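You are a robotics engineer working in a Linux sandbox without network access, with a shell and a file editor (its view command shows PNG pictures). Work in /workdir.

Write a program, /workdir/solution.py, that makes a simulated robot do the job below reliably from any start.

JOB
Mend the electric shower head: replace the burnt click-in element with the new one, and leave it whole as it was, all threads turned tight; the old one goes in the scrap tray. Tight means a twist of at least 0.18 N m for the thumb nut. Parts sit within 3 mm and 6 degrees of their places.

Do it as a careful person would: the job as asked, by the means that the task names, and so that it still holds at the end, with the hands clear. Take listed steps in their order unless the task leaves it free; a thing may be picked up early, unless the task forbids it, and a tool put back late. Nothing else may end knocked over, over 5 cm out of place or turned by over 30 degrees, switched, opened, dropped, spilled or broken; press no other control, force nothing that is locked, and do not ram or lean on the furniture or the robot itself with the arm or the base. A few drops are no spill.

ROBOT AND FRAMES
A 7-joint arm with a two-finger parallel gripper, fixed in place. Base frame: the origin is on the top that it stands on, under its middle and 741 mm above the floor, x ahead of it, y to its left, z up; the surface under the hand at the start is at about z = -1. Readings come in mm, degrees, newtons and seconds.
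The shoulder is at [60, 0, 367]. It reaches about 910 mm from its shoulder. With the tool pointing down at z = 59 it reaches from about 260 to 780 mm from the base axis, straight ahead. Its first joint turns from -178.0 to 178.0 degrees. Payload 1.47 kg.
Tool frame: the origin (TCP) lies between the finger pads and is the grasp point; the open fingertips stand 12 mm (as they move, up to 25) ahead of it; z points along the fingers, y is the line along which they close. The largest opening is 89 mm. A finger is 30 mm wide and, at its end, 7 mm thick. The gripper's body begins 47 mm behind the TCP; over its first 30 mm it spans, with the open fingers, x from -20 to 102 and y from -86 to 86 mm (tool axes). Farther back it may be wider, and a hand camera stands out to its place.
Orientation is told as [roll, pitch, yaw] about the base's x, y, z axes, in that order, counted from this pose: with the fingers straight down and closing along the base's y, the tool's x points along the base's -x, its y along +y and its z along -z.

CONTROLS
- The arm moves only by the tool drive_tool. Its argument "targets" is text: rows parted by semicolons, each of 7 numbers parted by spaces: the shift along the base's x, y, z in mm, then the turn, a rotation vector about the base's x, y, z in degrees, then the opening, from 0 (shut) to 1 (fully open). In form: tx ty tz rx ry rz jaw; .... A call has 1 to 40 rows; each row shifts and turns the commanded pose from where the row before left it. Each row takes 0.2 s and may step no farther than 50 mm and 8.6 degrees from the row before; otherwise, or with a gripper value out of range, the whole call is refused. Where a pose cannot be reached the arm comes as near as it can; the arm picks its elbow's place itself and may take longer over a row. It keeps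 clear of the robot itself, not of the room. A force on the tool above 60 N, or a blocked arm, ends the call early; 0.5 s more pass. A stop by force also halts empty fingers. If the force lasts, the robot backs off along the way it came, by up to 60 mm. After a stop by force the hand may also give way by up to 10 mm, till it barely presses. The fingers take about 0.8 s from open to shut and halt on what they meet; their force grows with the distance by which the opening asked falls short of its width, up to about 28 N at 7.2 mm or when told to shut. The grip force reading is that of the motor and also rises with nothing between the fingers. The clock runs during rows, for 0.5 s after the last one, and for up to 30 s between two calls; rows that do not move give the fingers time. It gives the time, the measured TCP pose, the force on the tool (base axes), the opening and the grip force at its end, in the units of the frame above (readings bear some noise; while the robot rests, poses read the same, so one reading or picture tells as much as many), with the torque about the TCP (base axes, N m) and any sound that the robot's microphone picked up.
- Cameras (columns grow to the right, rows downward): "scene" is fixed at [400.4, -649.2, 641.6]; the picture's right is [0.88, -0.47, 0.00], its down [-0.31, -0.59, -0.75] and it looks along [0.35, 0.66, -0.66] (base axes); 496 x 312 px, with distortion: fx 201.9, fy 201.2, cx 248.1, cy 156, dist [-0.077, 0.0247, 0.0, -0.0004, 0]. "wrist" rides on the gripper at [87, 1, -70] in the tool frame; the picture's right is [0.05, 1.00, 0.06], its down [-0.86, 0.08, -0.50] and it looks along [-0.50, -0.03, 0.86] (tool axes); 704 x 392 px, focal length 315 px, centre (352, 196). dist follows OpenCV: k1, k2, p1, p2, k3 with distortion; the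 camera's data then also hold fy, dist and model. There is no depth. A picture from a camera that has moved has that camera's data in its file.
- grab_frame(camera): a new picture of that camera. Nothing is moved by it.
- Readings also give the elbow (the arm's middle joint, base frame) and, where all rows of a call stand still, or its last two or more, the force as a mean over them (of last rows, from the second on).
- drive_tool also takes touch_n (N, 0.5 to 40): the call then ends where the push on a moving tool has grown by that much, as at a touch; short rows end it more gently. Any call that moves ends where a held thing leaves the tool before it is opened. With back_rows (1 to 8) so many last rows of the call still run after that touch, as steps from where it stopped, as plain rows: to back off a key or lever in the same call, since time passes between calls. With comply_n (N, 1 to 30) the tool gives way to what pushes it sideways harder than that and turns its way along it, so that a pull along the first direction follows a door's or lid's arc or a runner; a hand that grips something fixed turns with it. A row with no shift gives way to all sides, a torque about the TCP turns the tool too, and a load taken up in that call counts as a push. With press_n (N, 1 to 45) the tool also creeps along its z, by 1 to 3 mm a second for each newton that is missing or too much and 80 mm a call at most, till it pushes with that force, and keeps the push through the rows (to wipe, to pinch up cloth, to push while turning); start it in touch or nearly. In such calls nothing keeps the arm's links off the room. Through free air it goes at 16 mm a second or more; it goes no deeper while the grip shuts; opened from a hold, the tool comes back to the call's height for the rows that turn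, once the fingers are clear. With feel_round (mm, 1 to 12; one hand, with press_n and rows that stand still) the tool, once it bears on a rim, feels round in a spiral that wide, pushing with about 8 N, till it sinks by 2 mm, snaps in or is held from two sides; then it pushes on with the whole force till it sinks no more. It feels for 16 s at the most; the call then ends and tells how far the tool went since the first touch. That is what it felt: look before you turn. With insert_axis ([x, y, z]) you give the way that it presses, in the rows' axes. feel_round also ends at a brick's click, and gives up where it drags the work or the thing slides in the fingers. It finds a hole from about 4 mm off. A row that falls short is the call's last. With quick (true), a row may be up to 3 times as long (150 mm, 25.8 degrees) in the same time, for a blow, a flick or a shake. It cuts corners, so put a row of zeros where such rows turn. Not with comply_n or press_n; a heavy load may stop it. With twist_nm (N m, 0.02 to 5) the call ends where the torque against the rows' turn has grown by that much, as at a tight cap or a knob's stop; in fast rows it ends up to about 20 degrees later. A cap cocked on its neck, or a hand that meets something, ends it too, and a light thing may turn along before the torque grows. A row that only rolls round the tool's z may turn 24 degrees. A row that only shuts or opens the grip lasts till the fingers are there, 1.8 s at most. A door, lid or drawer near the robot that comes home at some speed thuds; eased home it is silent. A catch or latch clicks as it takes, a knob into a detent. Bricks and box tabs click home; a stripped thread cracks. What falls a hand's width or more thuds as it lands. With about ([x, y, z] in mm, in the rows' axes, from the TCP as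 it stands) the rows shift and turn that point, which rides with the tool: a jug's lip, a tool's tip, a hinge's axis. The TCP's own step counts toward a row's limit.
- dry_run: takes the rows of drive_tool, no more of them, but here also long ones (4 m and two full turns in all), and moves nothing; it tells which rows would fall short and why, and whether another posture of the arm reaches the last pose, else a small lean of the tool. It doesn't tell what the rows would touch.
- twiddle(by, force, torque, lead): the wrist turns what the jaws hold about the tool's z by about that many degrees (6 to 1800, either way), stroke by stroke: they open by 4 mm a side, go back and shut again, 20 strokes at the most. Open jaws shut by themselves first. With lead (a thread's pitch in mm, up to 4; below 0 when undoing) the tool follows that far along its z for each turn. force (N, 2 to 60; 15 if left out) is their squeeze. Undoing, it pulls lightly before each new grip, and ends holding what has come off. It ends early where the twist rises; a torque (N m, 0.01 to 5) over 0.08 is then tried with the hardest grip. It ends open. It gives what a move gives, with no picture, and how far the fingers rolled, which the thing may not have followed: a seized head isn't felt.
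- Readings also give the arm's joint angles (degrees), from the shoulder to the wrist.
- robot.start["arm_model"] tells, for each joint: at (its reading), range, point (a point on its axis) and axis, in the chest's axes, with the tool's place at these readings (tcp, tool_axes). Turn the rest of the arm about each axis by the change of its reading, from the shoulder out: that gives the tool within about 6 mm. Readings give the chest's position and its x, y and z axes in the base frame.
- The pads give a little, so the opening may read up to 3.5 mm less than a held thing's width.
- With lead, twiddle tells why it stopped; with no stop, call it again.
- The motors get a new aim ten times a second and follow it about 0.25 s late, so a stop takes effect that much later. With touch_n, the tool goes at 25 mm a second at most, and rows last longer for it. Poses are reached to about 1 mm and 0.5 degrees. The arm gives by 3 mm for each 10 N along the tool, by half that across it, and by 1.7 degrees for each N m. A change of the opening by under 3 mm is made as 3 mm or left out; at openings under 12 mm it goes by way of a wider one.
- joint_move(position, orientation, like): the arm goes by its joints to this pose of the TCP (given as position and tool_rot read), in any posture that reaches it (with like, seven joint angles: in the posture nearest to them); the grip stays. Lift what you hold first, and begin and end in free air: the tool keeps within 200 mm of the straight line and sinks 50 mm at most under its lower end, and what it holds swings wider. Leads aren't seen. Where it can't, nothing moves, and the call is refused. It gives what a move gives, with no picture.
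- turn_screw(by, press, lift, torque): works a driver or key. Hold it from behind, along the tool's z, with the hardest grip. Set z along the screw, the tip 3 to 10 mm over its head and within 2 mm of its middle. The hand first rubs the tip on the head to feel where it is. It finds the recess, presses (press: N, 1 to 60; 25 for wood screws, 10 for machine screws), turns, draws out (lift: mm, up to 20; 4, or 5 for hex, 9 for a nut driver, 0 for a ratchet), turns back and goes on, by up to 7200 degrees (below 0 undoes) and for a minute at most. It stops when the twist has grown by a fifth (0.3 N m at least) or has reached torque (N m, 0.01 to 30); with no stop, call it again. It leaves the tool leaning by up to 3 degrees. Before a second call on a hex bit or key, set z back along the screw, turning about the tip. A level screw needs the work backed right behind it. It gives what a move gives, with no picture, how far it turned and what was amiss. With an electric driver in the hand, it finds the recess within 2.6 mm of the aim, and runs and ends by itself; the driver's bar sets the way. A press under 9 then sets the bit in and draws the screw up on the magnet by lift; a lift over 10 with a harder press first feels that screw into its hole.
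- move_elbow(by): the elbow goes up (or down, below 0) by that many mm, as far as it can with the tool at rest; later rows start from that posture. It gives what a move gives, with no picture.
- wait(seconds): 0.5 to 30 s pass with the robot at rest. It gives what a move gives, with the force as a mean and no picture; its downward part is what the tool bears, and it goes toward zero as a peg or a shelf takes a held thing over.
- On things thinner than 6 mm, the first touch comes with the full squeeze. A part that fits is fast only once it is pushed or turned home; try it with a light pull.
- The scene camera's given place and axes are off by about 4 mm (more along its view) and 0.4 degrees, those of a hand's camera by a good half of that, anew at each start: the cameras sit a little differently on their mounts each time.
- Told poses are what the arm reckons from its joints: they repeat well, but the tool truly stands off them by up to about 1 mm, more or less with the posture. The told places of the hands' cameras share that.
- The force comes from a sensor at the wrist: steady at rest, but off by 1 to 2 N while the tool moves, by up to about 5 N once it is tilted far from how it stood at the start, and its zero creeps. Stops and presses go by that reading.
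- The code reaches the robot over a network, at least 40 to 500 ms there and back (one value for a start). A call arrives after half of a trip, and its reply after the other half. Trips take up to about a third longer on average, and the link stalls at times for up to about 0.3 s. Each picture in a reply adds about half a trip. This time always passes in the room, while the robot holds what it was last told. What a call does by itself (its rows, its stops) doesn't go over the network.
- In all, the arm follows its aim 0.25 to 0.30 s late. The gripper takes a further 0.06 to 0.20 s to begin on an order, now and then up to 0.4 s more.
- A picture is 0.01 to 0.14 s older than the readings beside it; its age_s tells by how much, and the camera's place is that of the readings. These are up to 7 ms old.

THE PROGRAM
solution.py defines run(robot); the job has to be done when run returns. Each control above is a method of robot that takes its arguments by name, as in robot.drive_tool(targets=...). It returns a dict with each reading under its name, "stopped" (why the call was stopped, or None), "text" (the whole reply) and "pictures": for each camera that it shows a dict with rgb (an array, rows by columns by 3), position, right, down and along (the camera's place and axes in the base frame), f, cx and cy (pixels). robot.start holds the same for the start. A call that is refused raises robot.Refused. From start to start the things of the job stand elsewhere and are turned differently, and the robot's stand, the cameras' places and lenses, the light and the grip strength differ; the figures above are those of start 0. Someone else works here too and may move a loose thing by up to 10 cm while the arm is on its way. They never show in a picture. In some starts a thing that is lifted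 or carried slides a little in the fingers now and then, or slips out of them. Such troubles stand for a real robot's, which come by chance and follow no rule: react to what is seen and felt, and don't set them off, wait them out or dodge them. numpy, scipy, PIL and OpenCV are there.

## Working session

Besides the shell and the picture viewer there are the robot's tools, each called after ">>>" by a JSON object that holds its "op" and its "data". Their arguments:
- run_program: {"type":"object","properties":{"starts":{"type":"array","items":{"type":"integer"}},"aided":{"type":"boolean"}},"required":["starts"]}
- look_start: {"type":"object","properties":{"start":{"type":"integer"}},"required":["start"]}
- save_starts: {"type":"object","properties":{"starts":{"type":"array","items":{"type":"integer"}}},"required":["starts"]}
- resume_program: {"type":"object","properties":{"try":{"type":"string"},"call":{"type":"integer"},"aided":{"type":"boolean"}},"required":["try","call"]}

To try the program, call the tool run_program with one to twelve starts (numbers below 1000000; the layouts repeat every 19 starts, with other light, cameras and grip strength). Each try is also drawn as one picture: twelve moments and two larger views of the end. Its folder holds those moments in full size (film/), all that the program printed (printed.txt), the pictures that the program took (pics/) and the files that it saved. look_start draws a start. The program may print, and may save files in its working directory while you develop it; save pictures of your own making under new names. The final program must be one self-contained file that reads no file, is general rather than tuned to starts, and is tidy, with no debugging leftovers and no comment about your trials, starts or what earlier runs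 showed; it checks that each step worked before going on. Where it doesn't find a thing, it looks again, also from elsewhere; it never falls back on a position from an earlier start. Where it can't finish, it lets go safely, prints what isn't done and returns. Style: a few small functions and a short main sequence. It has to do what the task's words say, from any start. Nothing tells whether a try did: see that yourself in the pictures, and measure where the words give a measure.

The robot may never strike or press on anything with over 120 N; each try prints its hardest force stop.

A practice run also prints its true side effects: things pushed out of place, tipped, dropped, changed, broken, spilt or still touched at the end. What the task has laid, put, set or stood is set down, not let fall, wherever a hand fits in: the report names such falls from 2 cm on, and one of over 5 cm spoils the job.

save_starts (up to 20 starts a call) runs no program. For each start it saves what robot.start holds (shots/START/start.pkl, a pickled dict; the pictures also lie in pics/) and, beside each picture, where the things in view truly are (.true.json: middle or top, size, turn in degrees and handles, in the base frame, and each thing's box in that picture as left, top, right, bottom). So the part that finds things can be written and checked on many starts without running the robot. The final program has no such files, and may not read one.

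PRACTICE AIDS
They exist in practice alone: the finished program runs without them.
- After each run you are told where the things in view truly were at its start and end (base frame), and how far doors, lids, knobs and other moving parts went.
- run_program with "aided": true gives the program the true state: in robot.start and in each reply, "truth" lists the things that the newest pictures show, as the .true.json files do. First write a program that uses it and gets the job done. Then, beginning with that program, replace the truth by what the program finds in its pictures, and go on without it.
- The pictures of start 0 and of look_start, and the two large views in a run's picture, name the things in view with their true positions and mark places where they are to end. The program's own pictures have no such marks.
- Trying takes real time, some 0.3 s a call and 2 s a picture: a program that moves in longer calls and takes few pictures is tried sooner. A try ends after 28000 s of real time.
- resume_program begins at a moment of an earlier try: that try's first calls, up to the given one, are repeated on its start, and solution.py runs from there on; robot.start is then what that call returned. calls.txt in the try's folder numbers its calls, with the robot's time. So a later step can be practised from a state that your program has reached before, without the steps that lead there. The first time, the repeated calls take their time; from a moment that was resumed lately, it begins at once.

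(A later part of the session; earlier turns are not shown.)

```bash
cd /workdir && ls && wc -l dev/*.py && cat tmp/par.sh && cat tmp/t62.py
```

```text
__pycache__
bak
dev
pics
runs
shots
solution.py
start0
tmp
   107 dev/bench.py
    39 dev/dbg.py
    34 dev/e1.py
    10 dev/e2.py
    17 dev/e3.py
    85 dev/e4.py
    21 dev/e5.py
    19 dev/e6.py
    24 dev/e7.py
    13 dev/e8.py
    15 dev/e9.py
    24 dev/final.py
   285 dev/hand.py
   135 dev/head.py
   371 dev/job.py
    62 dev/lib0.py
   259 dev/parts.py
   296 dev/plan.py
    17 dev/slip.py
    21 dev/slip2.py
    89 dev/view.py
  1943 total
# par.sh script args
s=$1; shift
export OMP_NUM_THREADS=1 OPENBLAS_NUM_THREADS=1
python $s 0 "$@" > /workdir/tmp/o0.txt 2>&1 & python $s 1 "$@" > /workdir/tmp/o1.txt 2>&1; wait; cat /workdir/tmp/o0.txt /workdir/tmp/o1.txt
# crowded bench: can a toppled part be laid in a clearing and stood up from there?
src=open('/workdir/tmp/t45.py').read(); exec(src[:src.index('def sample')])
class FH:
    width=0
    def take(s,part,g): s.held=part; s.hold=((part.middle-g.place)@g.axes*[1,0,1],g.axes.T@part.frame); s.width=g.width
    pose_for=Hand.pose_for
def crowd(B):
    H=B.head; V=loadv(B.d,'survey',B.mount); B.parts=set()
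    for n in ('scrap tray','new element'):
        t=[t for t in truth(V,n)][0]; p=Part(n,H); p.note(*p.at_rest(at(t['centre'],B.top),0,t['yaw'])); B.parts.add(p)
    for p in thumb_nuts(H)+[Part(n,H) for n in list(KINDS)[1:6]]:
        p.note(*p.at_rest(next(free_spots(B,p))[1],0,0)); B.parts.add(p)
if __name__=='__main__':
  for k,B in sorted(benches().items())[int(sys.argv[1])::2]:
    crowd(B); o=[]
    for n,tilt in (('chamber',90),('new element',94.5),('spacer',90),('restrictor',180)):
        p=[p for p in B.parts if p.name==n][0]; B.parts.remove(p); old=p.middle,p.frame
        p.tilt=tilt; t0=time.time(); s=clearing(B,p); t1=time.time()-t0
        p.note(*p.at_rest(s,tilt,easy_yaw(s))); g=best_grip(B,p); r='nogrip'
        if g:
            h=FH(); h.take(p,g)
            try:
                pl,ax=best_drop(h,B,[x for x in rests_for(B,p)]); r=round(np.degrees(np.arccos(np.clip((ax@h.hold[1])[2,2],-1,1))))
            except Trouble: r='nodrop'
        o.append((n[:7],round(apart(s,SHOULDER)),round(t1,1),r)); p.note(*old); B.parts.add(p)
    print(k%19,o,flush=True)
```

```bash
cd /workdir && cat dev/hand.py dev/view.py
```

```text
from collections import namedtuple
from contextlib import suppress
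from functools import lru_cache
from itertools import chain, product

import cv2
import numpy as np
from scipy import ndimage, optimize
from scipy.spatial import cKDTree
from scipy.spatial.transform import Rotation

UP = np.array([0.0, 0.0, 1.0])
SHOULDER = np.array([60.0, 0.0, 367.0])
FINGERS_DOWN = np.diag([-1.0, 1.0, -1.0])
FULL_OPENING = 88.8
TIGHT = 0.18  # N m
GIVE = np.array([0.13, 0.13, 0.33])  # of the arm, in mm per newton

Grip = namedtuple("Grip", "place axes width opening way")


class Trouble(Exception):
    """A step did not work."""


class Missed(Trouble):
    """A part or the hand is not where, or not as, it should be; the step can be tried again."""


class Blocked(Trouble):
    """There is no room for the hand; it has not moved."""


class NotFound(Trouble):
    """A part is nowhere to be seen on the bench."""


def turn(vector):
    return Rotation.from_rotvec(vector, degrees=True).as_matrix()


def turn_vector(matrix):
    return Rotation.from_matrix(matrix).as_rotvec(degrees=True)


def wrap(angle, period=360.0):
    return (angle + period / 2) % period - period / 2


def level(angle):
    """Level unit vector(s) at that angle from the base's x."""
    a = np.radians(angle)
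    return np.stack([np.cos(a), np.sin(a), 0 * a], -1)


def heading(vector):
    return np.degrees(np.arctan2(vector[1], vector[0]))


def unit(vector):
    return vector / np.linalg.norm(vector, axis=-1, keepdims=True)


def at(place, z):
    return np.array([place[0], place[1], z])


def apart(a, b):
    return np.hypot(a[0] - b[0], a[1] - b[1])


def swing(a, b):
    """The shortest rotation vector that takes direction a to b."""
    cross = np.cross(a, b)
    size = np.linalg.norm(cross)
    return cross / max(size, 1e-9) * np.degrees(np.arctan2(size, a @ b))


def downward(yaw, lean=0.0):
    """Tool axes with the fingers down; a lean raises the camera's side."""
    return turn(yaw * UP) @ turn([0, lean, 0]) @ FINGERS_DOWN


def easy_yaw(place):
    """The yaw at which the last joint is in the middle of its range."""
    return heading(at(place, 0) - SHOULDER) + 180


def tip_length(opening):
    """How far the fingertips stand ahead of the TCP."""
    return np.interp(opening, [0, 10, 25, 40, 55, 70, 89], [24.6, 25.2, 25.5, 24.7, 22.6, 19.1, 13.0])


def to_polar(place, axes):
    """A pose as (bearing, radius, height, twist from the easy yaw, lean sideways, lean inward)."""
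    bearing, lean = heading(place - SHOULDER), swing(-UP, axes[:, 2])
    twist = wrap(heading((turn(-lean) @ axes)[:, 0]) - bearing)
    return np.array([bearing, apart(place, SHOULDER), place[2], twist, lean @ level(bearing), lean @ level(bearing + 90)])


def from_polar(q):
    lean = q[4] * level(q[0]) + q[5] * level(q[0] + 90)
    return at(SHOULDER + q[1] * level(q[0]), q[2]), turn(lean) @ downward(q[0] + 180 + q[3])


def arc(start, end, count):
    """The `count` poses that lead from one pose to another, round the robot."""
    return [from_polar(q) for q in np.linspace(to_polar(*start), to_polar(*end), count + 1)[1:]]


def steps(start, end, longest):
    """The (shift, turn) rows along that arc, as few as the limits allow."""
    for count in range(1, 200):
        poses = [start] + arc(start, end, count)
        rows = np.array([[*p1 - p0, *turn_vector(r1 @ r0.T)] for (p0, r0), (p1, r1) in zip(poses, poses[1:])])
        if np.linalg.norm(rows[:, :3], axis=1).max() < longest and np.linalg.norm(rows[:, 3:], axis=1).max() < 8.4:
            return rows


class Arm:
    """The chain of joints, by the robot's own model of it."""

    def __init__(self, start):
        self.model, self.chest = start["arm_model"], np.array(start["chest position"])

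    def pose(self, joints):
        place, axes = np.array(self.model["tcp"]), np.transpose(self.model["tool_axes"])
        turns = turn((joints - self.model["at"])[:, None] * self.model["axis"])
        for point, rotation in zip(self.model["point"][::-1], turns[::-1]):
            place, axes = point + rotation @ (place - point), rotation @ axes
        return self.chest + place, axes

    def posture(self, place, axes, like=None):
        """Joint angles for a pose: near `like`, or else with the elbow up and the wrist unwound."""
        def misses(joints):
            there, turned = self.pose(joints)
            return np.r_[there - place, 5 * turn_vector(turned @ axes.T), 0.02 * (joints - like)]

        if like is None:
            bearing, _, _, twist, _, lean = to_polar(place, axes)
            like = [bearing - twist / 7, 20, twist / 7, 120, 0, 35 + lean, -twist]
        return optimize.least_squares(misses, like, ftol=1e-4).x


class Hand:
    """Moves the tool and keeps track of the pose that it was last told."""

    def __init__(self, robot):
        self.robot, self.arm, self.now = robot, Arm(robot.start), robot.start
        self.aim, self.aim_axes = self.place, self.axes
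        self.opening = self.width
        self.mount, self.idle = np.zeros(6), self.force
        self.held, self.hold, self.heard = None, None, ""
        camera = robot.grab_frame(camera="wrist")["pictures"]["wrist"]
        self.eye = self.axes.T @ (camera["position"] - self.place)
        self.gaze = self.axes.T @ unit(camera["along"] - 0.08 * camera["down"])

    place = property(lambda self: np.array(self.now["position"], float))
    force = property(lambda self: np.array(self.now.get("mean force", self.now["wrist_force"]), float))
    torque = property(lambda self: np.array(self.now["wrist_torque"], float))
    width = property(lambda self: self.now["width"])
    joints = property(lambda self: self.now["joint angles"])
    twist = property(lambda self: to_polar(self.aim, self.aim_axes)[3])

    @property
    def axes(self):
        return Rotation.from_euler("xyz", self.now["tool_rot"], degrees=True).as_matrix() @ FINGERS_DOWN

    def drive(self, rows, **options):
        """Runs rows of (shift, turn, opening in mm); returns why they were stopped, if they were."""
        rows = np.round(np.array(rows, float), 3)
        text = "; ".join(" ".join(f"{v:.3f}" for v in (*r[:6], np.clip(r[6] / FULL_OPENING, 0, 1))) for r in rows)
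        self.now = self.robot.drive_tool(targets=text, **options)
        self.opening = rows[-1, 6]
        shift = rows[:, :3].sum(0)
        stopped = self.now["stopped"] or ("out of reach" if "out of reach" in self.now["text"] else None)
        if stopped and "touch_n" in options and not rows[:, 3:6].any() and "row's line" in stopped:
            self.aim = self.aim + unit(shift) * (unit(shift) @ (self.place - self.aim))
        elif stopped or "press_n" in options or "comply_n" in options:
            self.aim, self.aim_axes = self.place - (0 if stopped else 0.3 * self.force[2] * UP), self.axes
        else:
            self.aim = self.aim + shift
            for row in rows:
                self.aim_axes = turn(row[3:6]) @ self.aim_axes
        MOVED(self, rows, options)
        self.listen()
        return stopped

    def listen(self):
        self.heard += self.now.get("heard", "")
        if self.held and (self.width < 5 or "left the tool" in self.now["text"]):
            self.release()
            raise Missed("the part slipped out of the fingers")

    def still(self, opening=None):
        return [0, 0, 0, 0, 0, 0, self.opening if opening is None else opening]

    def grip(self, opening):
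        self.drive([self.still(opening)])

    def line(self, place, step=20.0, **options):
        """A straight move that keeps the tool's axes."""
        shift = place - self.aim
        n = int(np.clip(np.ceil(np.linalg.norm(shift) / step), 1, 40))
        return self.drive([[*shift / n, 0, 0, 0, self.opening]] * n, **options)

    def rise(self, by, step=20.0, **options):
        return self.line(self.aim + by * UP, step, **options)

    def bear(self, force):
        """Shifts the tool till what it touches pushes it up with about this force, and no longer sideways."""
        self.line(self.aim + GIVE * (self.force - self.idle - force * UP))

    def take(self, part):
        """Notes how the part sits between the fingers."""
        self.held, self.hold = part, ((part.middle - self.place) @ self.axes * [1, 0, 1], self.axes.T @ part.frame)

    def release(self, spare=16):
        """Opens the fingers, and notes where that leaves the part."""
        if self.held:
            self.held.note(self.place + self.axes @ self.hold[0], self.axes @ self.hold[1])
        self.held = None
        self.grip(self.width + spare)

    def pose_for(self, middle, frame):
        """The tool pose that brings the held part to this one."""
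        axes = frame @ self.hold[1].T
        return middle - axes @ self.hold[0], axes

    def load(self):
        """The held part, with what may hang under it, as balls in the tool frame."""
        if not self.held:
            return np.zeros((0, 4))
        points = np.vstack([self.held.points] + [rod(min(self.held.radius + 25, 45), 0, -self.held.half - self.held.below)] * bool(self.held.below))
        return np.pad(self.hold[0] + points @ self.hold[1].T, ((0, 0), (0, 1)))

    def settle(self):
        """In free air the tool stands where it was told: takes up any difference."""
        miss = self.place - self.aim
        self.aim = self.aim + miss * (1.0 if np.linalg.norm(miss) > 1.5 else 0.2)
        miss = turn_vector(self.axes @ self.aim_axes.T)
        self.aim_axes = turn(miss * (1.0 if np.linalg.norm(miss) > 0.7 else 0.2)) @ self.aim_axes
        self.idle = self.force

    def go(self, place, axes=None, opening=None, via=()):
        """A move through free air, on arcs round the robot; slower with a part in the hand."""
        poses = [(self.aim, self.aim_axes), *via, (place, self.aim_axes if axes is None else axes)]
        rows = [[*row, self.opening if opening is None else opening]
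                for leg in zip(poses, poses[1:]) for row in steps(*leg, 22 if self.held else 40)]
        for first in range(0, len(rows), 40):
            stopped = self.drive(rows[first:first + 40])
            if stopped:
                raise (Missed if "reach" in stopped else Trouble)(stopped)
        self.settle()

    def jump(self, place, axes):
        """Goes to a pose by the joints, which also undoes any winding up of the arm."""
        angles = Rotation.from_matrix(axes @ FINGERS_DOWN).as_euler("xyz", degrees=True)
        try:
            self.now = self.robot.joint_move(position=place.tolist(), orientation=angles.tolist(),
                                             like=self.arm.posture(place, axes).tolist())
        except self.robot.Refused:
            LOG("REFUSED")
            return self.go(place, axes)
        self.aim, self.aim_axes = place, axes
        self.settle()
        MOVED(self, [], {'JUMP': "%.1f/%.0f" % (np.linalg.norm(place - self.place), abs(self.arm.posture(place, axes) - self.joints).max())})
        self.listen()
        if self.now["stopped"]:
            raise Trouble(self.now["stopped"])

    def view(self, tag=""):
        reply = self.robot.grab_frame(camera="wrist")
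        SAVE(self, reply, tag, self.mount)
        return View(reply["pictures"]["wrist"], (self.place, self.axes), self.width, self.mount)

    def viewpoint(self, target, distance, pitch=0.0, twist=0.0):
        """The tool pose from which the camera sees `target`; at a pitch of 30 it looks straight down."""
        axes = downward(easy_yaw(target) + twist, pitch)
        return target - axes @ (self.eye + distance * self.gaze), axes

    def overhead(self, target, height):
        radius = apart(target, SHOULDER)
        short = radius - np.clip(radius, 400, 740)
        return self.viewpoint(target, np.hypot(short, height), 26 + np.degrees(np.arctan2(short, height)))


# ---------------------------------------------------------------- pictures

class View:
    """A picture of the hand camera, with the camera's place corrected by `mount`."""

    def __init__(self, picture, tool, opening, mount=np.zeros(6)):
        self.picture = picture
        self.log = np.log(np.asarray(picture["rgb"], np.float32) + 12)
        self.f, self.centre = picture["f"], np.array([picture["cx"], picture["cy"]])
        self.remount(mount)
        self.clear = np.ones(self.log.shape[:2], np.float32)
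        for low, high in finger_boxes(opening):
            self.hide(tool[0] + box_corners(np.subtract(low, 1), np.add(high, 1)) @ tool[1].T)

    def remount(self, mount):
        told = np.column_stack([self.picture[k] for k in ("right", "down", "along")])
        self.eye = np.array(self.picture["position"]) + told @ mount[:3]
        self.axes = told @ turn(mount[3:6])

    def pixels(self, points):
        local = (points - self.eye) @ self.axes
        return self.centre + self.f * local[..., :2] / np.maximum(local[..., 2:], 1.0)

    def points(self, pixels, z):
        flat = (np.asarray(pixels, float) - self.centre) / self.f
        rays = np.concatenate([flat, np.ones_like(flat[..., :1])], -1) @ self.axes.T
        return self.eye + rays * (z - self.eye[2]) / np.minimum(rays[..., 2:], -1e-3)

    def hide(self, corners):
        """Leaves a convex thing out of the picture."""
        if ((corners - self.eye) @ self.axes[:, 2]).max() > 5:
            cv2.fillConvexPoly(self.clear, cv2.convexHull(np.clip(self.pixels(corners), -30000, 30000).astype(np.int32)), 0)

    def sample(self, image, points):
        pixels = self.pixels(points).astype(np.float32)
        count = pixels[..., 0].size
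        grid = np.resize(pixels, (count // 1024 + 1, 1024, 2))
        values = cv2.remap(image, grid, None, cv2.INTER_LINEAR).reshape(-1, *image.shape[2:])
        return values[:count].reshape(*pixels.shape[:-1], *image.shape[2:])

    def colours(self, points):
        """Log colours at these points; NaN where they are out of sight."""
        seen = self.sample(self.clear, points) > 0.99
        return np.where(seen[..., None], self.sample(self.log, points), np.nan)

    def dots(self, size):
        """Pixels of the small dark spots of about that width (pixels)."""
        grey, sigma = self.log.mean(2), max(0.35 * size, 0.9)
        dark = blur(grey, 2 * sigma) - blur(grey, sigma)
        peak = (dark == ndimage.maximum_filter(dark, 5)) & (dark > 0.03)
        y, x = np.add(np.nonzero(peak[1:-1, 1:-1]), 1)
        xx = dark[y, x + 1] + dark[y, x - 1] - 2 * dark[y, x]
        yy = dark[y + 1, x] + dark[y - 1, x] - 2 * dark[y, x]
        xy = (dark[y + 1, x + 1] + dark[y - 1, x - 1] - dark[y + 1, x - 1] - dark[y - 1, x + 1]) / 4
        is_round = xx * yy - xy ** 2 > 0.17 * (xx + yy) ** 2
        x, y, xx, yy = x[is_round], y[is_round], xx[is_round], yy[is_round]
        return np.column_stack([x - (dark[y, x + 1] - dark[y, x - 1]) / (2 * xx),
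                                y - (dark[y + 1, x] - dark[y - 1, x]) / (2 * yy)])


def finger_boxes(opening):
    """Boxes (low corner, high corner) round the two fingers and their links, in the tool frame."""
    half, tip = opening / 2, tip_length(opening)
    boxes = [((-15, half, tip - 12), (15, half + 7, tip)),
             ((-16, half, tip - 42), (16, half + 12, tip - 12)),
             ((-17, half + 1, -50), (17, half + 30, tip - 42)),
             ((-20, half + 8, -77), (20, half + 42, -47))]
    return boxes + [((a[0], -b[1], a[2]), (b[0], -a[1], b[2])) for a, b in boxes]


def box_corners(low, high):
    return np.array(list(product(*zip(low, high))), float)


def blur(image, sigma):
    return cv2.GaussianBlur(image, (0, 0), sigma)


def tint(log):
    """Red over green and green over blue: the colour without its brightness."""
    return log[..., :2] - log[..., 1:]


def plane(centre, reach, step):
    """A level square of points round `centre`, indexed by x and then y."""
    span = np.arange(-reach, reach + step / 2, step)
    return centre + np.stack(np.meshgrid(span, span, [0.0], indexing="ij"), -1)[:, :, 0]
```

```bash
cd /workdir && cat dev/head.py dev/bench.py
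```

```text
# ---------------------------------------------------------------- the shower head

# Sizes are nominal and get multiplied by the measured scale; heights count from the top of the plate's knob.
NUT_ANGLES, NUT_RADIUS = (-90, 30, 150), 89.7
SPRAY_HOLES = np.vstack([radius * level(np.arange(count) * 360 / count) + z * UP for count, radius, z in
                         ((30, 43.63, -19.16), (24, 33.96, -16.89), (18, 24.27, -14.61), (6, 8.7, 0.0))])


def spot_head(view):
    """Rough (centre, yaw, scale) from the rings of spray holes and the dark nuts round them, or None."""
    grid = plane(view.points(view.centre, 115.0), 500, 1.0)
    spots = view.points(hole_spots(view, grid[500, 500]), 115.0) - grid[0, 0]
    dots = np.histogram2d(spots[:, 0], spots[:, 1], [np.arange(1002) - 0.5] * 2)[0].astype(np.float32)
    radius = np.linalg.norm(plane(np.zeros(3), 70, 1.0), axis=-1)
    best = (0, None, None)
    for scale in np.arange(0.9, 1.24, 0.025):
        rings = np.cos(np.pi * (radius / scale - 24.27) / 4.84) * (abs(radius / scale - 33.96) < 14.5)
        votes = cv2.filter2D(dots, -1, rings)
        best = max(best, (votes.max(), grid.reshape(-1, 3)[votes.argmax()], scale), key=lambda b: b[0])
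    votes, centre, scale = best
    LOG("spot_head", votes)
    if votes < 33:
        return None
    yaws = np.arange(120.0)
    nuts = centre + scale * NUT_RADIUS * level(yaws[:, None] + NUT_ANGLES)
    grey = view.colours(nuts[:, :, None, None] + plane(np.zeros(3), 9, 3.0)).max(-1).reshape(120, -1)
    grey = np.where(np.isnan(grey), np.nanmedian(grey), grey)
    return centre + 17 * UP, yaws[grey.mean(1).argmin()], scale


def spray_holes(centre, yaw, scale):
    return centre + scale * SPRAY_HOLES @ turn(yaw * UP).T


def hole_spots(view, centre):
    return view.dots(3 * view.f / np.linalg.norm(view.eye - centre))


def vote_shift(view, spots, holes, reach):
    """(votes, level shift) that lays the most holes on dark spots."""
    shifts = (view.points(spots[None], holes[:, None, 2:]) - holes[:, None]).reshape(-1, 3)
    edges = np.arange(-reach, reach + 0.1, 0.5)
    votes = blur(np.histogram2d(shifts[:, 0], shifts[:, 1], [edges, edges])[0], 1.2) * 9
    i, j = np.unravel_index(votes.argmax(), votes.shape)
    return votes[i, j], np.array([edges[i] + 0.25, edges[j] + 0.25, 0.0])


def pair_holes(view, spots, holes, within):
    gaps, nearest = cKDTree(spots).query(view.pixels(holes))
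    return gaps < within, spots[nearest[gaps < within]]


def fit_head(views, centre, yaw, scale):
    """Fits the plate's pose and scale and the camera's mounting error to the spray holes in all views."""
    spots = [hole_spots(view, centre) for view in views]
    pairs = []
    for view, seen in zip(views, spots):
        guesses = [spray_holes(centre, yaw + a, scale * k) for a in np.arange(-4, 4.1) for k in np.arange(0.9, 1.1, 0.015)]
        (_, shift), holes = max(((vote_shift(view, seen, holes, 30), holes) for holes in guesses), key=lambda g: g[0][0])
        pairs.append(pair_holes(view, seen, holes + shift, 2.5))

    def misses(q):
        out = [q[5:8] / 10, q[8:] / 1.0]
        for view, (used, pixels) in zip(views, pairs):
            view.remount(q[5:])
            out.append((view.pixels(spray_holes(q[:3], q[3], q[4])[used]) - pixels).ravel())
        return np.concatenate(out)

    q = np.r_[centre, yaw, scale, np.zeros(6)]
    for _ in range(3):
        q = optimize.least_squares(misses, q, loss="soft_l1", f_scale=0.4, x_scale="jac").x
        spread = misses(q).std()
        pairs = [pair_holes(view, seen, spray_holes(q[:3], q[3], q[4]), 1.5) for view, seen in zip(views, spots)]
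    LOG("fit_head", q, [int(used.sum()) for used, _ in pairs], spread)
    if spread > 0.6 or sum(used.sum() > 35 for used, _ in pairs) < len(views) - 1:
        return None
    return q[:3], q[3], q[4], q[5:]


def pipe_yaw(view, white, centre, yaw, scale):
    """Of the plate's three like yaws, the one whose y axis runs along the white water pipe."""
    def unlike_plate(trial):
        pipe = centre + scale * (np.outer([72, 76, 80, 112, 116, 120], level(trial + 90)) - 76 * UP)
        return np.nanmean(np.linalg.norm(tint(view.colours(pipe)) - white, axis=-1))
    return wrap(min((yaw, yaw + 120, yaw + 240), key=unlike_plate))


class Head:
    """The shower head's frame: the origin is the top of the plate's knob, y runs along the pipe."""

    def __init__(self, centre, yaw, scale, white=None):
        self.centre, self.yaw, self.scale, self.white = centre, yaw, scale, white
        self.axes = turn(yaw * UP)

    def point(self, x=0.0, y=0.0, z=0.0):
        return self.centre + self.scale * self.axes @ [x, y, z]


def measure_head(hand, centre, yaw, scale):
    """Views the plate from all round, which also calibrates the camera. None if it is not the plate."""
    views = []
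    for distance, pitch, twist, aside in ((300, 26, 0, 0), (170, 0, 0, 95), (170, 0, 0, -95), (165, -15, 0, 0),
                                          (140, 0, 100, 0), (140, 0, -100, 0)):
        place, axes = hand.viewpoint(centre, distance, pitch, twist)
        hand.go(at(place + aside * axes[:, 1], max(place[2], centre[2] + 55)), axes)
        views.append(hand.view("cal"))
    fit = fit_head(views, centre, yaw, scale)
    if fit is None:
        return None
    centre, yaw, scale, hand.mount = fit
    white = np.nanmedian(tint(views[0].colours(centre + 13 * scale * level(np.arange(0, 360, 10)))), 0)
    return Head(centre, pipe_yaw(views[0], white, centre, yaw, scale), scale, white)


def find_head(hand):
    """Looks round from high up, with the hand kept near the robot, till the head is seen."""
    first = heading(hand.place - SHOULDER)
    for pitch, side in product((28, 42, 18), (-1, -2, 0, -3, 1, -4, 2)):
        around = SHOULDER + 410 * level(first + np.copysign(24, first) * side)
        pose = at(around, 410), hand.viewpoint(around, 0, pitch)[1]
        if abs(hand.joints[6]) > 60 and hand.place[2] > 280:
            hand.jump(*pose)
        else:
            hand.go(at(hand.aim, max(hand.aim[2], 340)))
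            hand.go(*pose)
        rough = spot_head(hand.view("search"))
        if rough is not None:
            hand.go(*hand.overhead(rough[0], 340))
            rough = spot_head(hand.view("confirm"))
        head = None if rough is None else measure_head(hand, *rough)
        if head:
            return head
    raise Trouble("the shower head was not found")


# ---------------------------------------------------------------- the bench

# Places to look down on, in the head's axes; the first four show all of the bench that is needed.
STATIONS = ((-230, 90), (-130, -230), (130, -230), (230, 90), (0, -130), (130, 0), (-130, 0), (380, -100), (-380, -100),
            (420, 150), (-420, 150))
FRONT_EDGE, SIDE_EDGE, WALL = -385, 600, 380
ROBOT_STAND = (np.array([0.0, 44.0, 0.0]), np.eye(3), [140, 176, 118], 16)


def ramp(value, zero, one):
    return np.clip((value - zero) / (one - zero), 0, 1)


def gaps(points, solid):
    """Distances to a solid: (middle, axes, half sizes, rounding) of an upright box with rounded sides; a tube if that is negative."""
    middle, axes, half, rounding = solid
    out = np.maximum(abs((points - middle) @ axes) - half, 0)
    beside = np.hypot(out[..., 0], out[..., 1]) - abs(rounding)
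    return np.hypot(np.maximum(abs(beside) - 2 if rounding < 0 else beside, 0), out[..., 2])


class Bench:
    """The bench top round the head: its colour, its bare places and what stands on it."""

    def __init__(self, head):
        self.head, self.parts = head, set()
        self.top = head.point(z=-108.5)[2] - 24
        self.fixture = self.fixture_solids(head.scale)

    def point(self, x, y, z=0.0):
        return at(self.head.centre, self.top) + self.head.axes @ [x, y, z]

    def local(self, points):
        return (points - self.point(0, 0)) @ self.head.axes

    def fixture_solids(self, s):
        """The head with its ears, pipe and base plate, and the slotted block beside it."""
        axes, height = self.head.axes, self.head.centre[2] - self.top
        ears = [(self.head.point(*(70 * level(a) - 36 * UP)), axes @ turn(a * UP), [19 * s, 0, 26 * s], 15 * s) for a in NUT_ANGLES]
        return ears + [(self.point(0, 0), axes, [0, 0, height], 18 * s), (self.point(0, 0), axes, [0, 0, height - 20 * s], 64 * s),
                       (self.point(0, 30), axes, [60, 90, 18], 15), (self.point(0, 100), axes, [30, 40, 70 * s], 0),
                       (self.point(220, 50), axes, np.multiply([29, 24, 15], s), 0), ROBOT_STAND]

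    def opened_solids(self, s):
        """The same without the head's loose parts: the cup's socket, floor, wall and ears."""
        axes, point = self.head.axes, self.head.point
        cup = [(point(z=-110), axes, [0, 0, high * s], radius * s) for radius, high in ((22, 18), (60, 10), (-56, 19), (-63.5, 70))]
        ears = [(point(*(84 * level(a) - 44 * UP)), axes @ turn(a * UP), [7 * s, 0, 17 * s], 15 * s) for a in NUT_ANGLES]
        return cup + ears + self.fixture[5:]

    def survey(self, hand):
        """Learns the top's colour, where it is bare, and where the leaflet's slope begins."""
        views = []
        for station in STATIONS[:4]:
            hand.go(*hand.overhead(self.point(*station), 430), FULL_OPENING)
            views.append(hand.view("survey"))
        flat = plane(np.zeros(3), 600, 5.0)
        self.grid = self.point(0, 0) + flat @ self.head.axes.T
        colours = np.array([view.colours(self.grid) for view in views])
        front = (abs(flat[..., 0]) < 200) & (abs(flat[..., 1] + 250) < 100)
        self.wood = np.nanmedian(tint(colours[:, front]), (0, 1)) - self.head.white
        bare = (self.likeness(colours, "wood") > 0.5).any(0) & (flat[..., 1] > FRONT_EDGE)
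        paper = ndimage.binary_opening(~bare & (flat[..., 1] > 135), np.ones((1, 9))) | (flat[..., 1] > WALL - 50)
        self.slope_foot = flat[:, 0, 0], ndimage.minimum_filter(flat[0, paper.argmax(1), 1], 7) - 5
        self.room = 5.0 * ndimage.distance_transform_edt(ndimage.median_filter(bare, 5) & self.covers(self.grid))
        return views

    def covers(self, points):
        x, y, _ = np.moveaxis(self.local(points), -1, 0)
        before_robot = (points[..., 0] > -40) & (np.hypot(points[..., 0], points[..., 1]) > 150)
        return before_robot & (abs(x) < SIDE_EDGE) & (y > FRONT_EDGE) & (y < np.interp(x, *self.slope_foot) + 15)

    def likeness(self, log, colour):
        """How much each log colour looks like the named one, from 0 to 1."""
        tints = tint(log) - self.head.white
        red, yellow, woody = tints[..., 0], tints[..., 1], tints @ self.wood / (self.wood @ self.wood)
        usual = abs(red - self.wood[0]) < 0.1
        redder, lighter = (value - (np.median(value[usual]) if usual.any() else other)
                           for value, other in ((red, self.wood[0]), (log[..., 0], np.nan)))
        return {"wood": ramp(woody, 0.4, 0.7) * ramp(redder, 0.3, 0.1),
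                "red": ramp(redder, 0.06, 0.19),
                "orange": ramp(redder / np.clip(0.57 - self.wood[0], 0.1, 0.19), 0.35, 1),
                "green": ramp(red, 0.0, -0.3) * ramp(yellow, -0.2, 0.0),
                "blue": ramp(yellow, -0.05, -0.3),
                "grey": ramp(red + yellow, 0.02, -0.05) * ramp(red + yellow, -0.45, -0.3) * ramp(red, -0.2, -0.12),
                "dark": ramp(woody + 0.8 * lighter, 0.35, 0.05) * ramp(redder, 0.25, 0.1),
                "pale": ramp(woody, 0.8, 0.5) * ramp(abs(red), 0.4, 0.25) * ramp(yellow, -0.35, -0.2)}[colour].astype(np.float32)

    def loose_solids(self, but):
        return [solid for part in self.parts - {but} for solid in part.solids]

    def hide_others(self, view, part, more=()):
        """Leaves out of the picture the known things that could be taken for this part."""
        alike = self.fixture[:-1] if {"dark", "pale"} & set(part.colours) else []
        for middle, axes, half, rounding in [*self.loose_solids(part), *alike, *more]:
            corners = box_corners(np.negative(half), half)[:, None] + rounding * level(np.arange(0, 360, 30))
            view.hide(np.maximum(middle + corners.reshape(-1, 3) @ axes.T, [-np.inf, -np.inf, self.top]))
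        return view

    def clearance(self, points, but=None):
        """Distances from these points to the nearest thing that stands on the bench or behind it."""
        x, y, z = np.moveaxis(self.local(points), -1, 0)
        slope = np.maximum(0.34 * z - 0.94 * (y - np.interp(x, *self.slope_foot)), z - 300)
        solids = (but.nest if but and but.nest else self.fixture) + self.loose_solids(but)
        return np.min([slope, WALL - y] + [gaps(points, solid) for solid in solids], 0)
```

```bash
cd /workdir && cat dev/parts.py
```

```text
# ---------------------------------------------------------------- loose parts

def rod(radius, low, high, upper_radius=None):
    circle = level(np.arange(0, 360, 15))
    return np.vstack([radius * circle + low * UP, (upper_radius or radius) * circle + high * UP])


def plate_ear(angle):
    return np.array([[x, side * y, z] for x, y in ((54, 22), (96, 11), (103, 5)) for side in (-1, 1) for z in (0, 4)]) @ turn(angle * UP).T


NUT = [rod(7.7, 0, 6.2), np.vstack([rod(12.5, 6.2, 18.8), 20.3 * UP])]
ELEMENT = [rod(8, 0, 7) * [0.4, 1, 1], rod(14, 7, 11), rod(11.6, 11, 39), rod(11.6, 39, 42), rod(4, 42, 50)]
NEW_ELEMENT_COLOURS = {"orange": (0.4, 1, 0.3, 1, 1), "pale": (0.1, 0, 0.5, 0, 0)}  # their shares in each piece
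PLATE = [*map(plate_ear, NUT_ANGLES), rod(61, 0, 8), rod(61, 8, 21, 47), rod(17, 21, 40)]
TRAY = [np.array([[a * x, b * y, z] for x, y, z in ((54, 45, 0), (57, 47, 29)) for a in (-1, 1) for b in (-1, 1)])]
# Colour; convex pieces; tilts at which it can rest; width and height of its grip; height of the fingertips when it stands;
# height of its foot in the head; depth of its fit.
KINDS = {"thumb nut": ("dark", NUT, (0, 57, 90, 180), 25, 12.8, 6, -35.3, 9),
         "spray plate": ("pale", PLATE, (0,), 34, 33, 29, -40, 14),
         "restrictor": ("red", [rod(4, 0, 10), rod(15, 10, 18)], (0, 42.3, 90, 180), 30, 14, 11.5, -38.3, 9),
         "strainer": ("green", [rod(40, 0, 3), rod(17.5, 3, 12)], (0,), 36, 8, 5, -41, 12),
         "chamber": ("pale", [rod(27, 0, 59), rod(11, 59, 70)], (0, 90), 54, 38, 43, -99.8, 56),
         "spacer": ("blue", [rod(19, 0, 10)], (0, 90), 38, 5, 2.2, -56.8, 9),
         "burnt element": ("dark", ELEMENT, (0, 94.5, 32), 23.2, 26.5, 29, -98.8, 8),
         "new element": (None, ELEMENT, (0, 94.5, 32), 23.2, 26.5, 17, -98.8, 8),
         "scrap tray": ("red", TRAY, (0,), 0, 0, 0, 0, 0)}


class Part:
    """A loose thing: its shape about its middle, its seat in the head, and where it was last known to be."""

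    def __init__(self, name, head, offset=(0.0, 0.0)):
        scale = 1.0 if name == "scrap tray" else head.scale
        self.name, colour, pieces, self.tilts, *sizes = name, *KINDS[name]
        self.width, waist, tips, foot, self.depth = np.multiply(scale, sizes)
        points = scale * np.vstack(pieces)
        self.half, self.radius = points[:, 2].max() / 2, np.hypot(points[:, 0], points[:, 1]).max()
        self.points, self.pieces = points - self.half * UP, [scale * piece - self.half * UP for piece in pieces]
        self.colours = {colour: [1] * len(pieces)} if colour else NEW_ELEMENT_COLOURS
        self.grain, self.good_score = max(self.radius / 45, 1), 0.73 if name in ("new element", "scrap tray") else 0.87
        self.waist, self.grip_height = waist - self.half, tips - self.half + tip_length(self.width)
        self.seat = head.point(*offset) + (foot + self.half) * UP
        self.stuck, self.below = None, 0.0  # a part that sticks under it, and how far down that reaches
        self.note(self.seat, head.axes)

    def note(self, middle, frame):
        self.middle, self.frame, self.yaw = middle, frame, heading(frame[:, 1]) - 90
        self.nest = None  # the solids round it, if it has fallen onto the head
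        self.tilt = min(self.tilts, key=lambda tilt: abs(np.cos(np.radians(tilt)) - frame[2, 2]))
        self.solids = [drum(middle + piece @ frame.T, self.below) for piece in self.pieces]
        if self.name == "scrap tray":
            self.solids = [(middle, frame, [52, 42, self.half], 10)]

    def at_rest(self, place, tilt, yaw):
        """Its (middle, frame) when it rests on that place."""
        frame = turn(yaw * UP) @ turn([0, tilt, 0])
        return place + (self.below - (self.points @ frame[2]).min()) * UP, frame

    def drops(self, tilt):
        """The gaps over the bench at which it may be let go without tipping over."""
        return (0, 3, 6) if tilt or self.radius > 3 * self.half else (0,)

    def yaws(self, place, tilt):
        """The yaws that look different at this tilt."""
        if tilt:
            return easy_yaw(place) + np.arange(0, 360 if tilt < 180 else 1, 12)
        return self.yaw + np.array({"spray plate": range(-60, 60, 6), "scrap tray": range(0, 180, 9)}.get(self.name, [0]))


def thumb_nuts(head):
    return [Part("thumb nut", head, NUT_RADIUS * level(angle)[:2]) for angle in NUT_ANGLES]


def drum(points, below):
    """The upright cylinder round these points and what hangs under them, as a solid."""
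    low, high = points.min(0) - below * UP, points.max(0)
    return (low + high) / 2, np.eye(3), (high - low) / 2 * UP, apart(points.T, (low + high) / 2).max()


def silhouette(part, shares, middle, frame, eye, size, cell):
    """The part as it looks from `eye` against the level plane through its middle, and a window round it."""
    image = np.zeros((6 * size + 3,) * 2, np.float32)
    eye_height = (eye - middle) @ frame[:, 2]
    for piece, share in sorted(zip(part.pieces, shares), key=lambda p: -abs(p[0][:, 2].mean() - eye_height)):
        rays = middle + piece @ frame.T - eye
        flat = eye - middle + rays * (middle[2] - eye[2]) / rays[:, 2:]
        corners = np.round((3 * flat[:, 1::-1] / cell + 3 * size + 1) * 16).astype(np.int32)
        cv2.fillConvexPoly(image, cv2.convexHull(np.ascontiguousarray(corners)), share, shift=4)
    shape = blur(cv2.resize(image, None, fx=1 / 3, fy=1 / 3, interpolation=cv2.INTER_AREA), np.hypot(0.7, part.grain / cell))
    return shape, (ndimage.distance_transform_edt(shape < 0.1) * cell < 6).astype(np.float32)


def match(bench, part, views, middle, frames, reach, cell):
    """For each frame the (score, middle, frame) at which the part's outline best covers its colour in the views."""
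    size = int((part.radius + 1.6 * part.half + 8) / cell)
    grid = plane(middle, (round(reach / cell) + size) * cell, cell)
    layers = list(product(views, part.colours))
    maps = [bench.likeness(view.colours(grid), colour) * bench.covers(grid) for view, colour in layers]
    maps = [(blur(np.nan_to_num(like), part.grain / cell), np.where(np.isnan(like), 0.25, 1).astype(np.float32)) for like in maps]
    places, fits = grid[size:-size, size:-size].reshape(-1, 3), []
    vacant = bench.clearance(places, part) > 5 if reach > 20 else 1
    for frame in frames:
        common = total = 0
        for (view, colour), (like, seen) in zip(layers, maps):
            shape, window = silhouette(part, part.colours[colour], middle, frame, view.eye, size, cell)
            common = common + cv2.matchTemplate(like, shape, cv2.TM_CCORR)
            total = total + cv2.matchTemplate(like ** 2, window, cv2.TM_CCORR) + cv2.matchTemplate(seen, shape ** 2, cv2.TM_CCORR)
        score = (2 * common / total).ravel() * vacant
        fits.append((score.max(), places[score.argmax()], frame))
    return sorted(fits, key=lambda fit: -fit[0])


def sight(bench, part, views, near, reach, tilts=None):
    """The best (score, middle, frame) of the part at rest within `reach` of a place."""
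    fits, cell = [], max(part.radius, 20) / 40
    for tilt, sunk in product(tilts or part.tilts, {0, part.below}):
        middles, frames = zip(*(part.at_rest(at(near, bench.top - sunk), tilt, yaw) for yaw in part.yaws(near, tilt)))
        for _, middle, frame in match(bench, part, views, middles[0], frames, reach, 2.5 * cell)[:4]:
            turned = [turn(yaw * UP) @ frame for yaw in (np.arange(-5, 5.1) if len(frames) > 1 else [0])]
            fits.append(match(bench, part, views, middle, turned, 8 * cell, min(cell, 1.0))[0])
    FITS(part, fits, views)
    return max(fits, key=lambda fit: fit[0])


def look_at(hand, bench, part, target, earlier=()):
    """A picture of that place, from as near as the things round it allow, and from another side than the earlier ones."""
    def cost(further, pitch, twist):
        place, axes = hand.viewpoint(target, distance + further, pitch, twist)
        ray = unit(place + axes @ hand.eye - target)
        hidden = ramp(bench.clearance(target + np.outer(range(50, 200, 15), ray), part).min(), 28, 0)
        alike = sum(ramp(ray @ unit(view.eye - target), 0.4, 1) for view in earlier)
        return further / 70 + strain(place, axes) + abs(twist) / 100 + abs(pitch - 10) / 30 + 5 * hidden + 10 * alike, place, axes

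    distance = 130 + 1.9 * part.radius
    options = product((0, 50, 100, 170, 260), (-25, -8, 10, 26, 40, 55), (0, -50, 50, -100, 100))
    for total, place, axes in sorted((cost(*option) for option in options), key=lambda c: c[0]):
        if total < np.inf and min(room_at(bench, place, axes, FULL_OPENING, load=hand.load())) > 20:
            travel(hand, bench, place, axes)
            break
    return bench.hide_others(hand.view("look " + part.name), part)


def examine(hand, bench, part, near, doubt):
    """(score, middle, frame, view, None) of the part near this place. If it is not as it was left, it takes two views to tell."""
    view = look_at(hand, bench, part, near)
    score, middle, frame = sight(bench, part, [view], near, 8, [part.tilt])
    if doubt or score < part.good_score or np.linalg.norm(middle - part.middle) > 3:
        score, middle, frame = sight(bench, part, [view], near, 130)
        LOG("rough", score, middle)
        if score > 0.45:
            view = view if apart(middle, near) < 25 else look_at(hand, bench, part, middle)
            score, middle, frame = sight(bench, part, [view, look_at(hand, bench, part, middle, [view])], middle, 14)
    SEEN(part, score, middle, frame)
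    return score, middle, frame, view, None


def fit_fallen(bench, part, views):
    """The best (score, middle, frame) of the part at any height and tilt on the head; upright rather than upside down."""
    def best(middle, heights, frames, reach, cell):
        fits = [fit for z in heights for fit in match(bench, part, views, middle + z * UP, frames, reach, cell)]
        return max(fits, key=lambda fit: fit[0] + 0.015 * fit[2][2, 2])

    grids = np.array([plane(bench.head.point(z=z), 130, 3.0) for z in range(-105, 10, 5)])
    votes = sum(np.nan_to_num(bench.likeness(view.colours(grids), *part.colours)) for view in views)
    near = grids.reshape(-1, 3)[ndimage.gaussian_filter(votes ** 2, (0, part.radius / 5, part.radius / 5)).argmax()]
    tilts, cell = range(0, int(max(30, *part.tilts)) + 31, 15), max(part.radius, 20) / 40
    frames = [turn(yaw * UP) @ turn([0, tilt, 0]) for tilt in tilts for yaw in range(0, 360, 20)]
    score, middle, frame = best(near, range(-18, 13, 6), frames, 15, 3 * cell)
    for step in (9, 6, 6, 3, 3):
        frames = [frame @ turn([x, y, 0]) for x, y in product((-step, 0, step), repeat=2)]
        score, middle, frame = best(middle, (-step / 3, 0, step / 3), frames, 6 * cell, cell)
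    return score, middle, frame


def fit_fallen_plate(bench, plate, views):
    """The same for the plate, which is as white as the cup: its rings of holes show where it is."""
    pixels = [(view, view.pixels(rough[0] - 17 * UP)) for view in views if (rough := spot_head(view))]
    if len(pixels) < 2:
        return 0, plate.middle, plate.frame
    sights = [[view.points(pixel, z) for view, pixel in pixels] for z in plate.seat[2] + np.arange(-20, 40)]
    return 1, np.mean(sights[np.var(sights, 1).sum(1).argmin()], 0) - 3 * UP, plate.frame


def edges(image, faint):
    """The directions of the image's edges, whichever side is the brighter."""
    slope = np.dstack(np.gradient(image)) @ [1, 1j]
    doubled = np.nan_to_num(slope ** 2) / (np.nan_to_num(abs(slope)) ** 2 + faint ** 2)
    return np.dstack([doubled.real, doubled.imag]).astype(np.float32)


def fit_fallen_burnt(bench, element, views):
    """The same for the burnt element, on the cup's floor or on the socket: it is as dark as its shadow, but has edges."""
    fits = []
    for z, tilt in [(-92, 0), *product([-99], (0, 32, 40, 48, 78, 94.5, 110))]:
        rests = [element.at_rest(bench.head.point(z=z), tilt, yaw) for yaw in range(0, 360 if tilt else 1, 4)]
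        grid = plane(rests[0][0], 85, 1.0)
        seen = [edges(blur(view.colours(grid).mean(-1), 0.5), 0.04) for view in views]
        for middle, frame in rests:
            shapes = [edges(silhouette(element, (0.5, 1, 0.5, 1, 0.5), middle, frame, view.eye, 40, 1.0)[0], 0.15) for view in views]
            score = sum(cv2.matchTemplate(a, b, cv2.TM_CCORR) / np.linalg.norm(b, axis=2).sum() for a, b in zip(seen, shapes))
            fits.append((score.max(), grid[40:-40, 40:-40].reshape(-1, 3)[score.argmax()], frame))
    return max(fits, key=lambda fit: fit[0])


def examine_head(hand, bench, part):
    """(score, middle, frame, view, nest) of the part, if it lies on or in the head."""
    names, head, views = list(KINDS), bench.head, []
    seated = [Part(name, head) for name in names[names.index(part.name) + 1:7]]
    seated += [nut for nut in thumb_nuts(head) if nut.name == part.name and apart(nut.seat, part.seat)]
    nest = bench.opened_solids(head.scale) + [solid for other in seated for solid in other.solids]
    twin, (colour, shares) = Part(part.name, head), next(iter(part.colours.items()))
    twin.colours = {"grey" if colour in ("dark", "pale") else colour: shares}
    alike = [solid for other in seated if other.name == part.name for solid in other.solids]
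    part.solids = []
    for twist in (-110, 0, 110):
        travel(hand, bench, *hand.viewpoint(head.point(z=-40), 205, 8, twist))
        views.append(bench.hide_others(hand.view("head " + part.name), twin, alike))
    fit = {"spray plate": fit_fallen_plate, "burnt element": fit_fallen_burnt}.get(part.name, fit_fallen)(bench, twin, views)
    SEEN(part, *fit)
    return *fit, views[0], nest


def sightings(hand, bench, part, doubt):
    """Examines where the part may be: where it was last known, the head, and whatever looks like it from high up."""
    last = at(part.middle, bench.top)
    rest = part.at_rest(last, part.tilt, part.yaw)[0]
    over_head = apart(last, bench.head.centre) < 130 and part.middle[2] > rest[2] + 10
    if over_head:
        yield examine_head(hand, bench, part)
    yield examine(hand, bench, part, rest, doubt)
    for count, station in enumerate([last] + sorted((bench.point(*place) for place in STATIONS), key=lambda place: apart(place, last))):
        if count == 3 and not over_head:
            yield examine_head(hand, bench, part)
        with suppress(Blocked, Missed):
            travel(hand, bench, *hand.overhead(station, 430))
            score, middle, _ = sight(bench, part, [bench.hide_others(hand.view("wide " + part.name), part)], station, 300)
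            LOG("wide", part.name, score, middle)
            if score > 0.5:
                yield examine(hand, bench, part, middle, doubt)


def locate(hand, bench, part, doubt=False):
    """Finds how the part rests, and returns a view of it."""
    fits = []
    for fit in sightings(hand, bench, part, doubt):
        fits.append(fit)
        if fit[0] > part.good_score:
            break
    score, middle, frame, view, nest = max(fits, key=lambda fit: fit[0])
    if score < 0.6:
        raise NotFound(f"the {part.name} was not found")
    if middle[2] < bench.top + part.below:
        part.below = 0.0
    part.note(middle, frame)
    part.nest = nest
    return view
```

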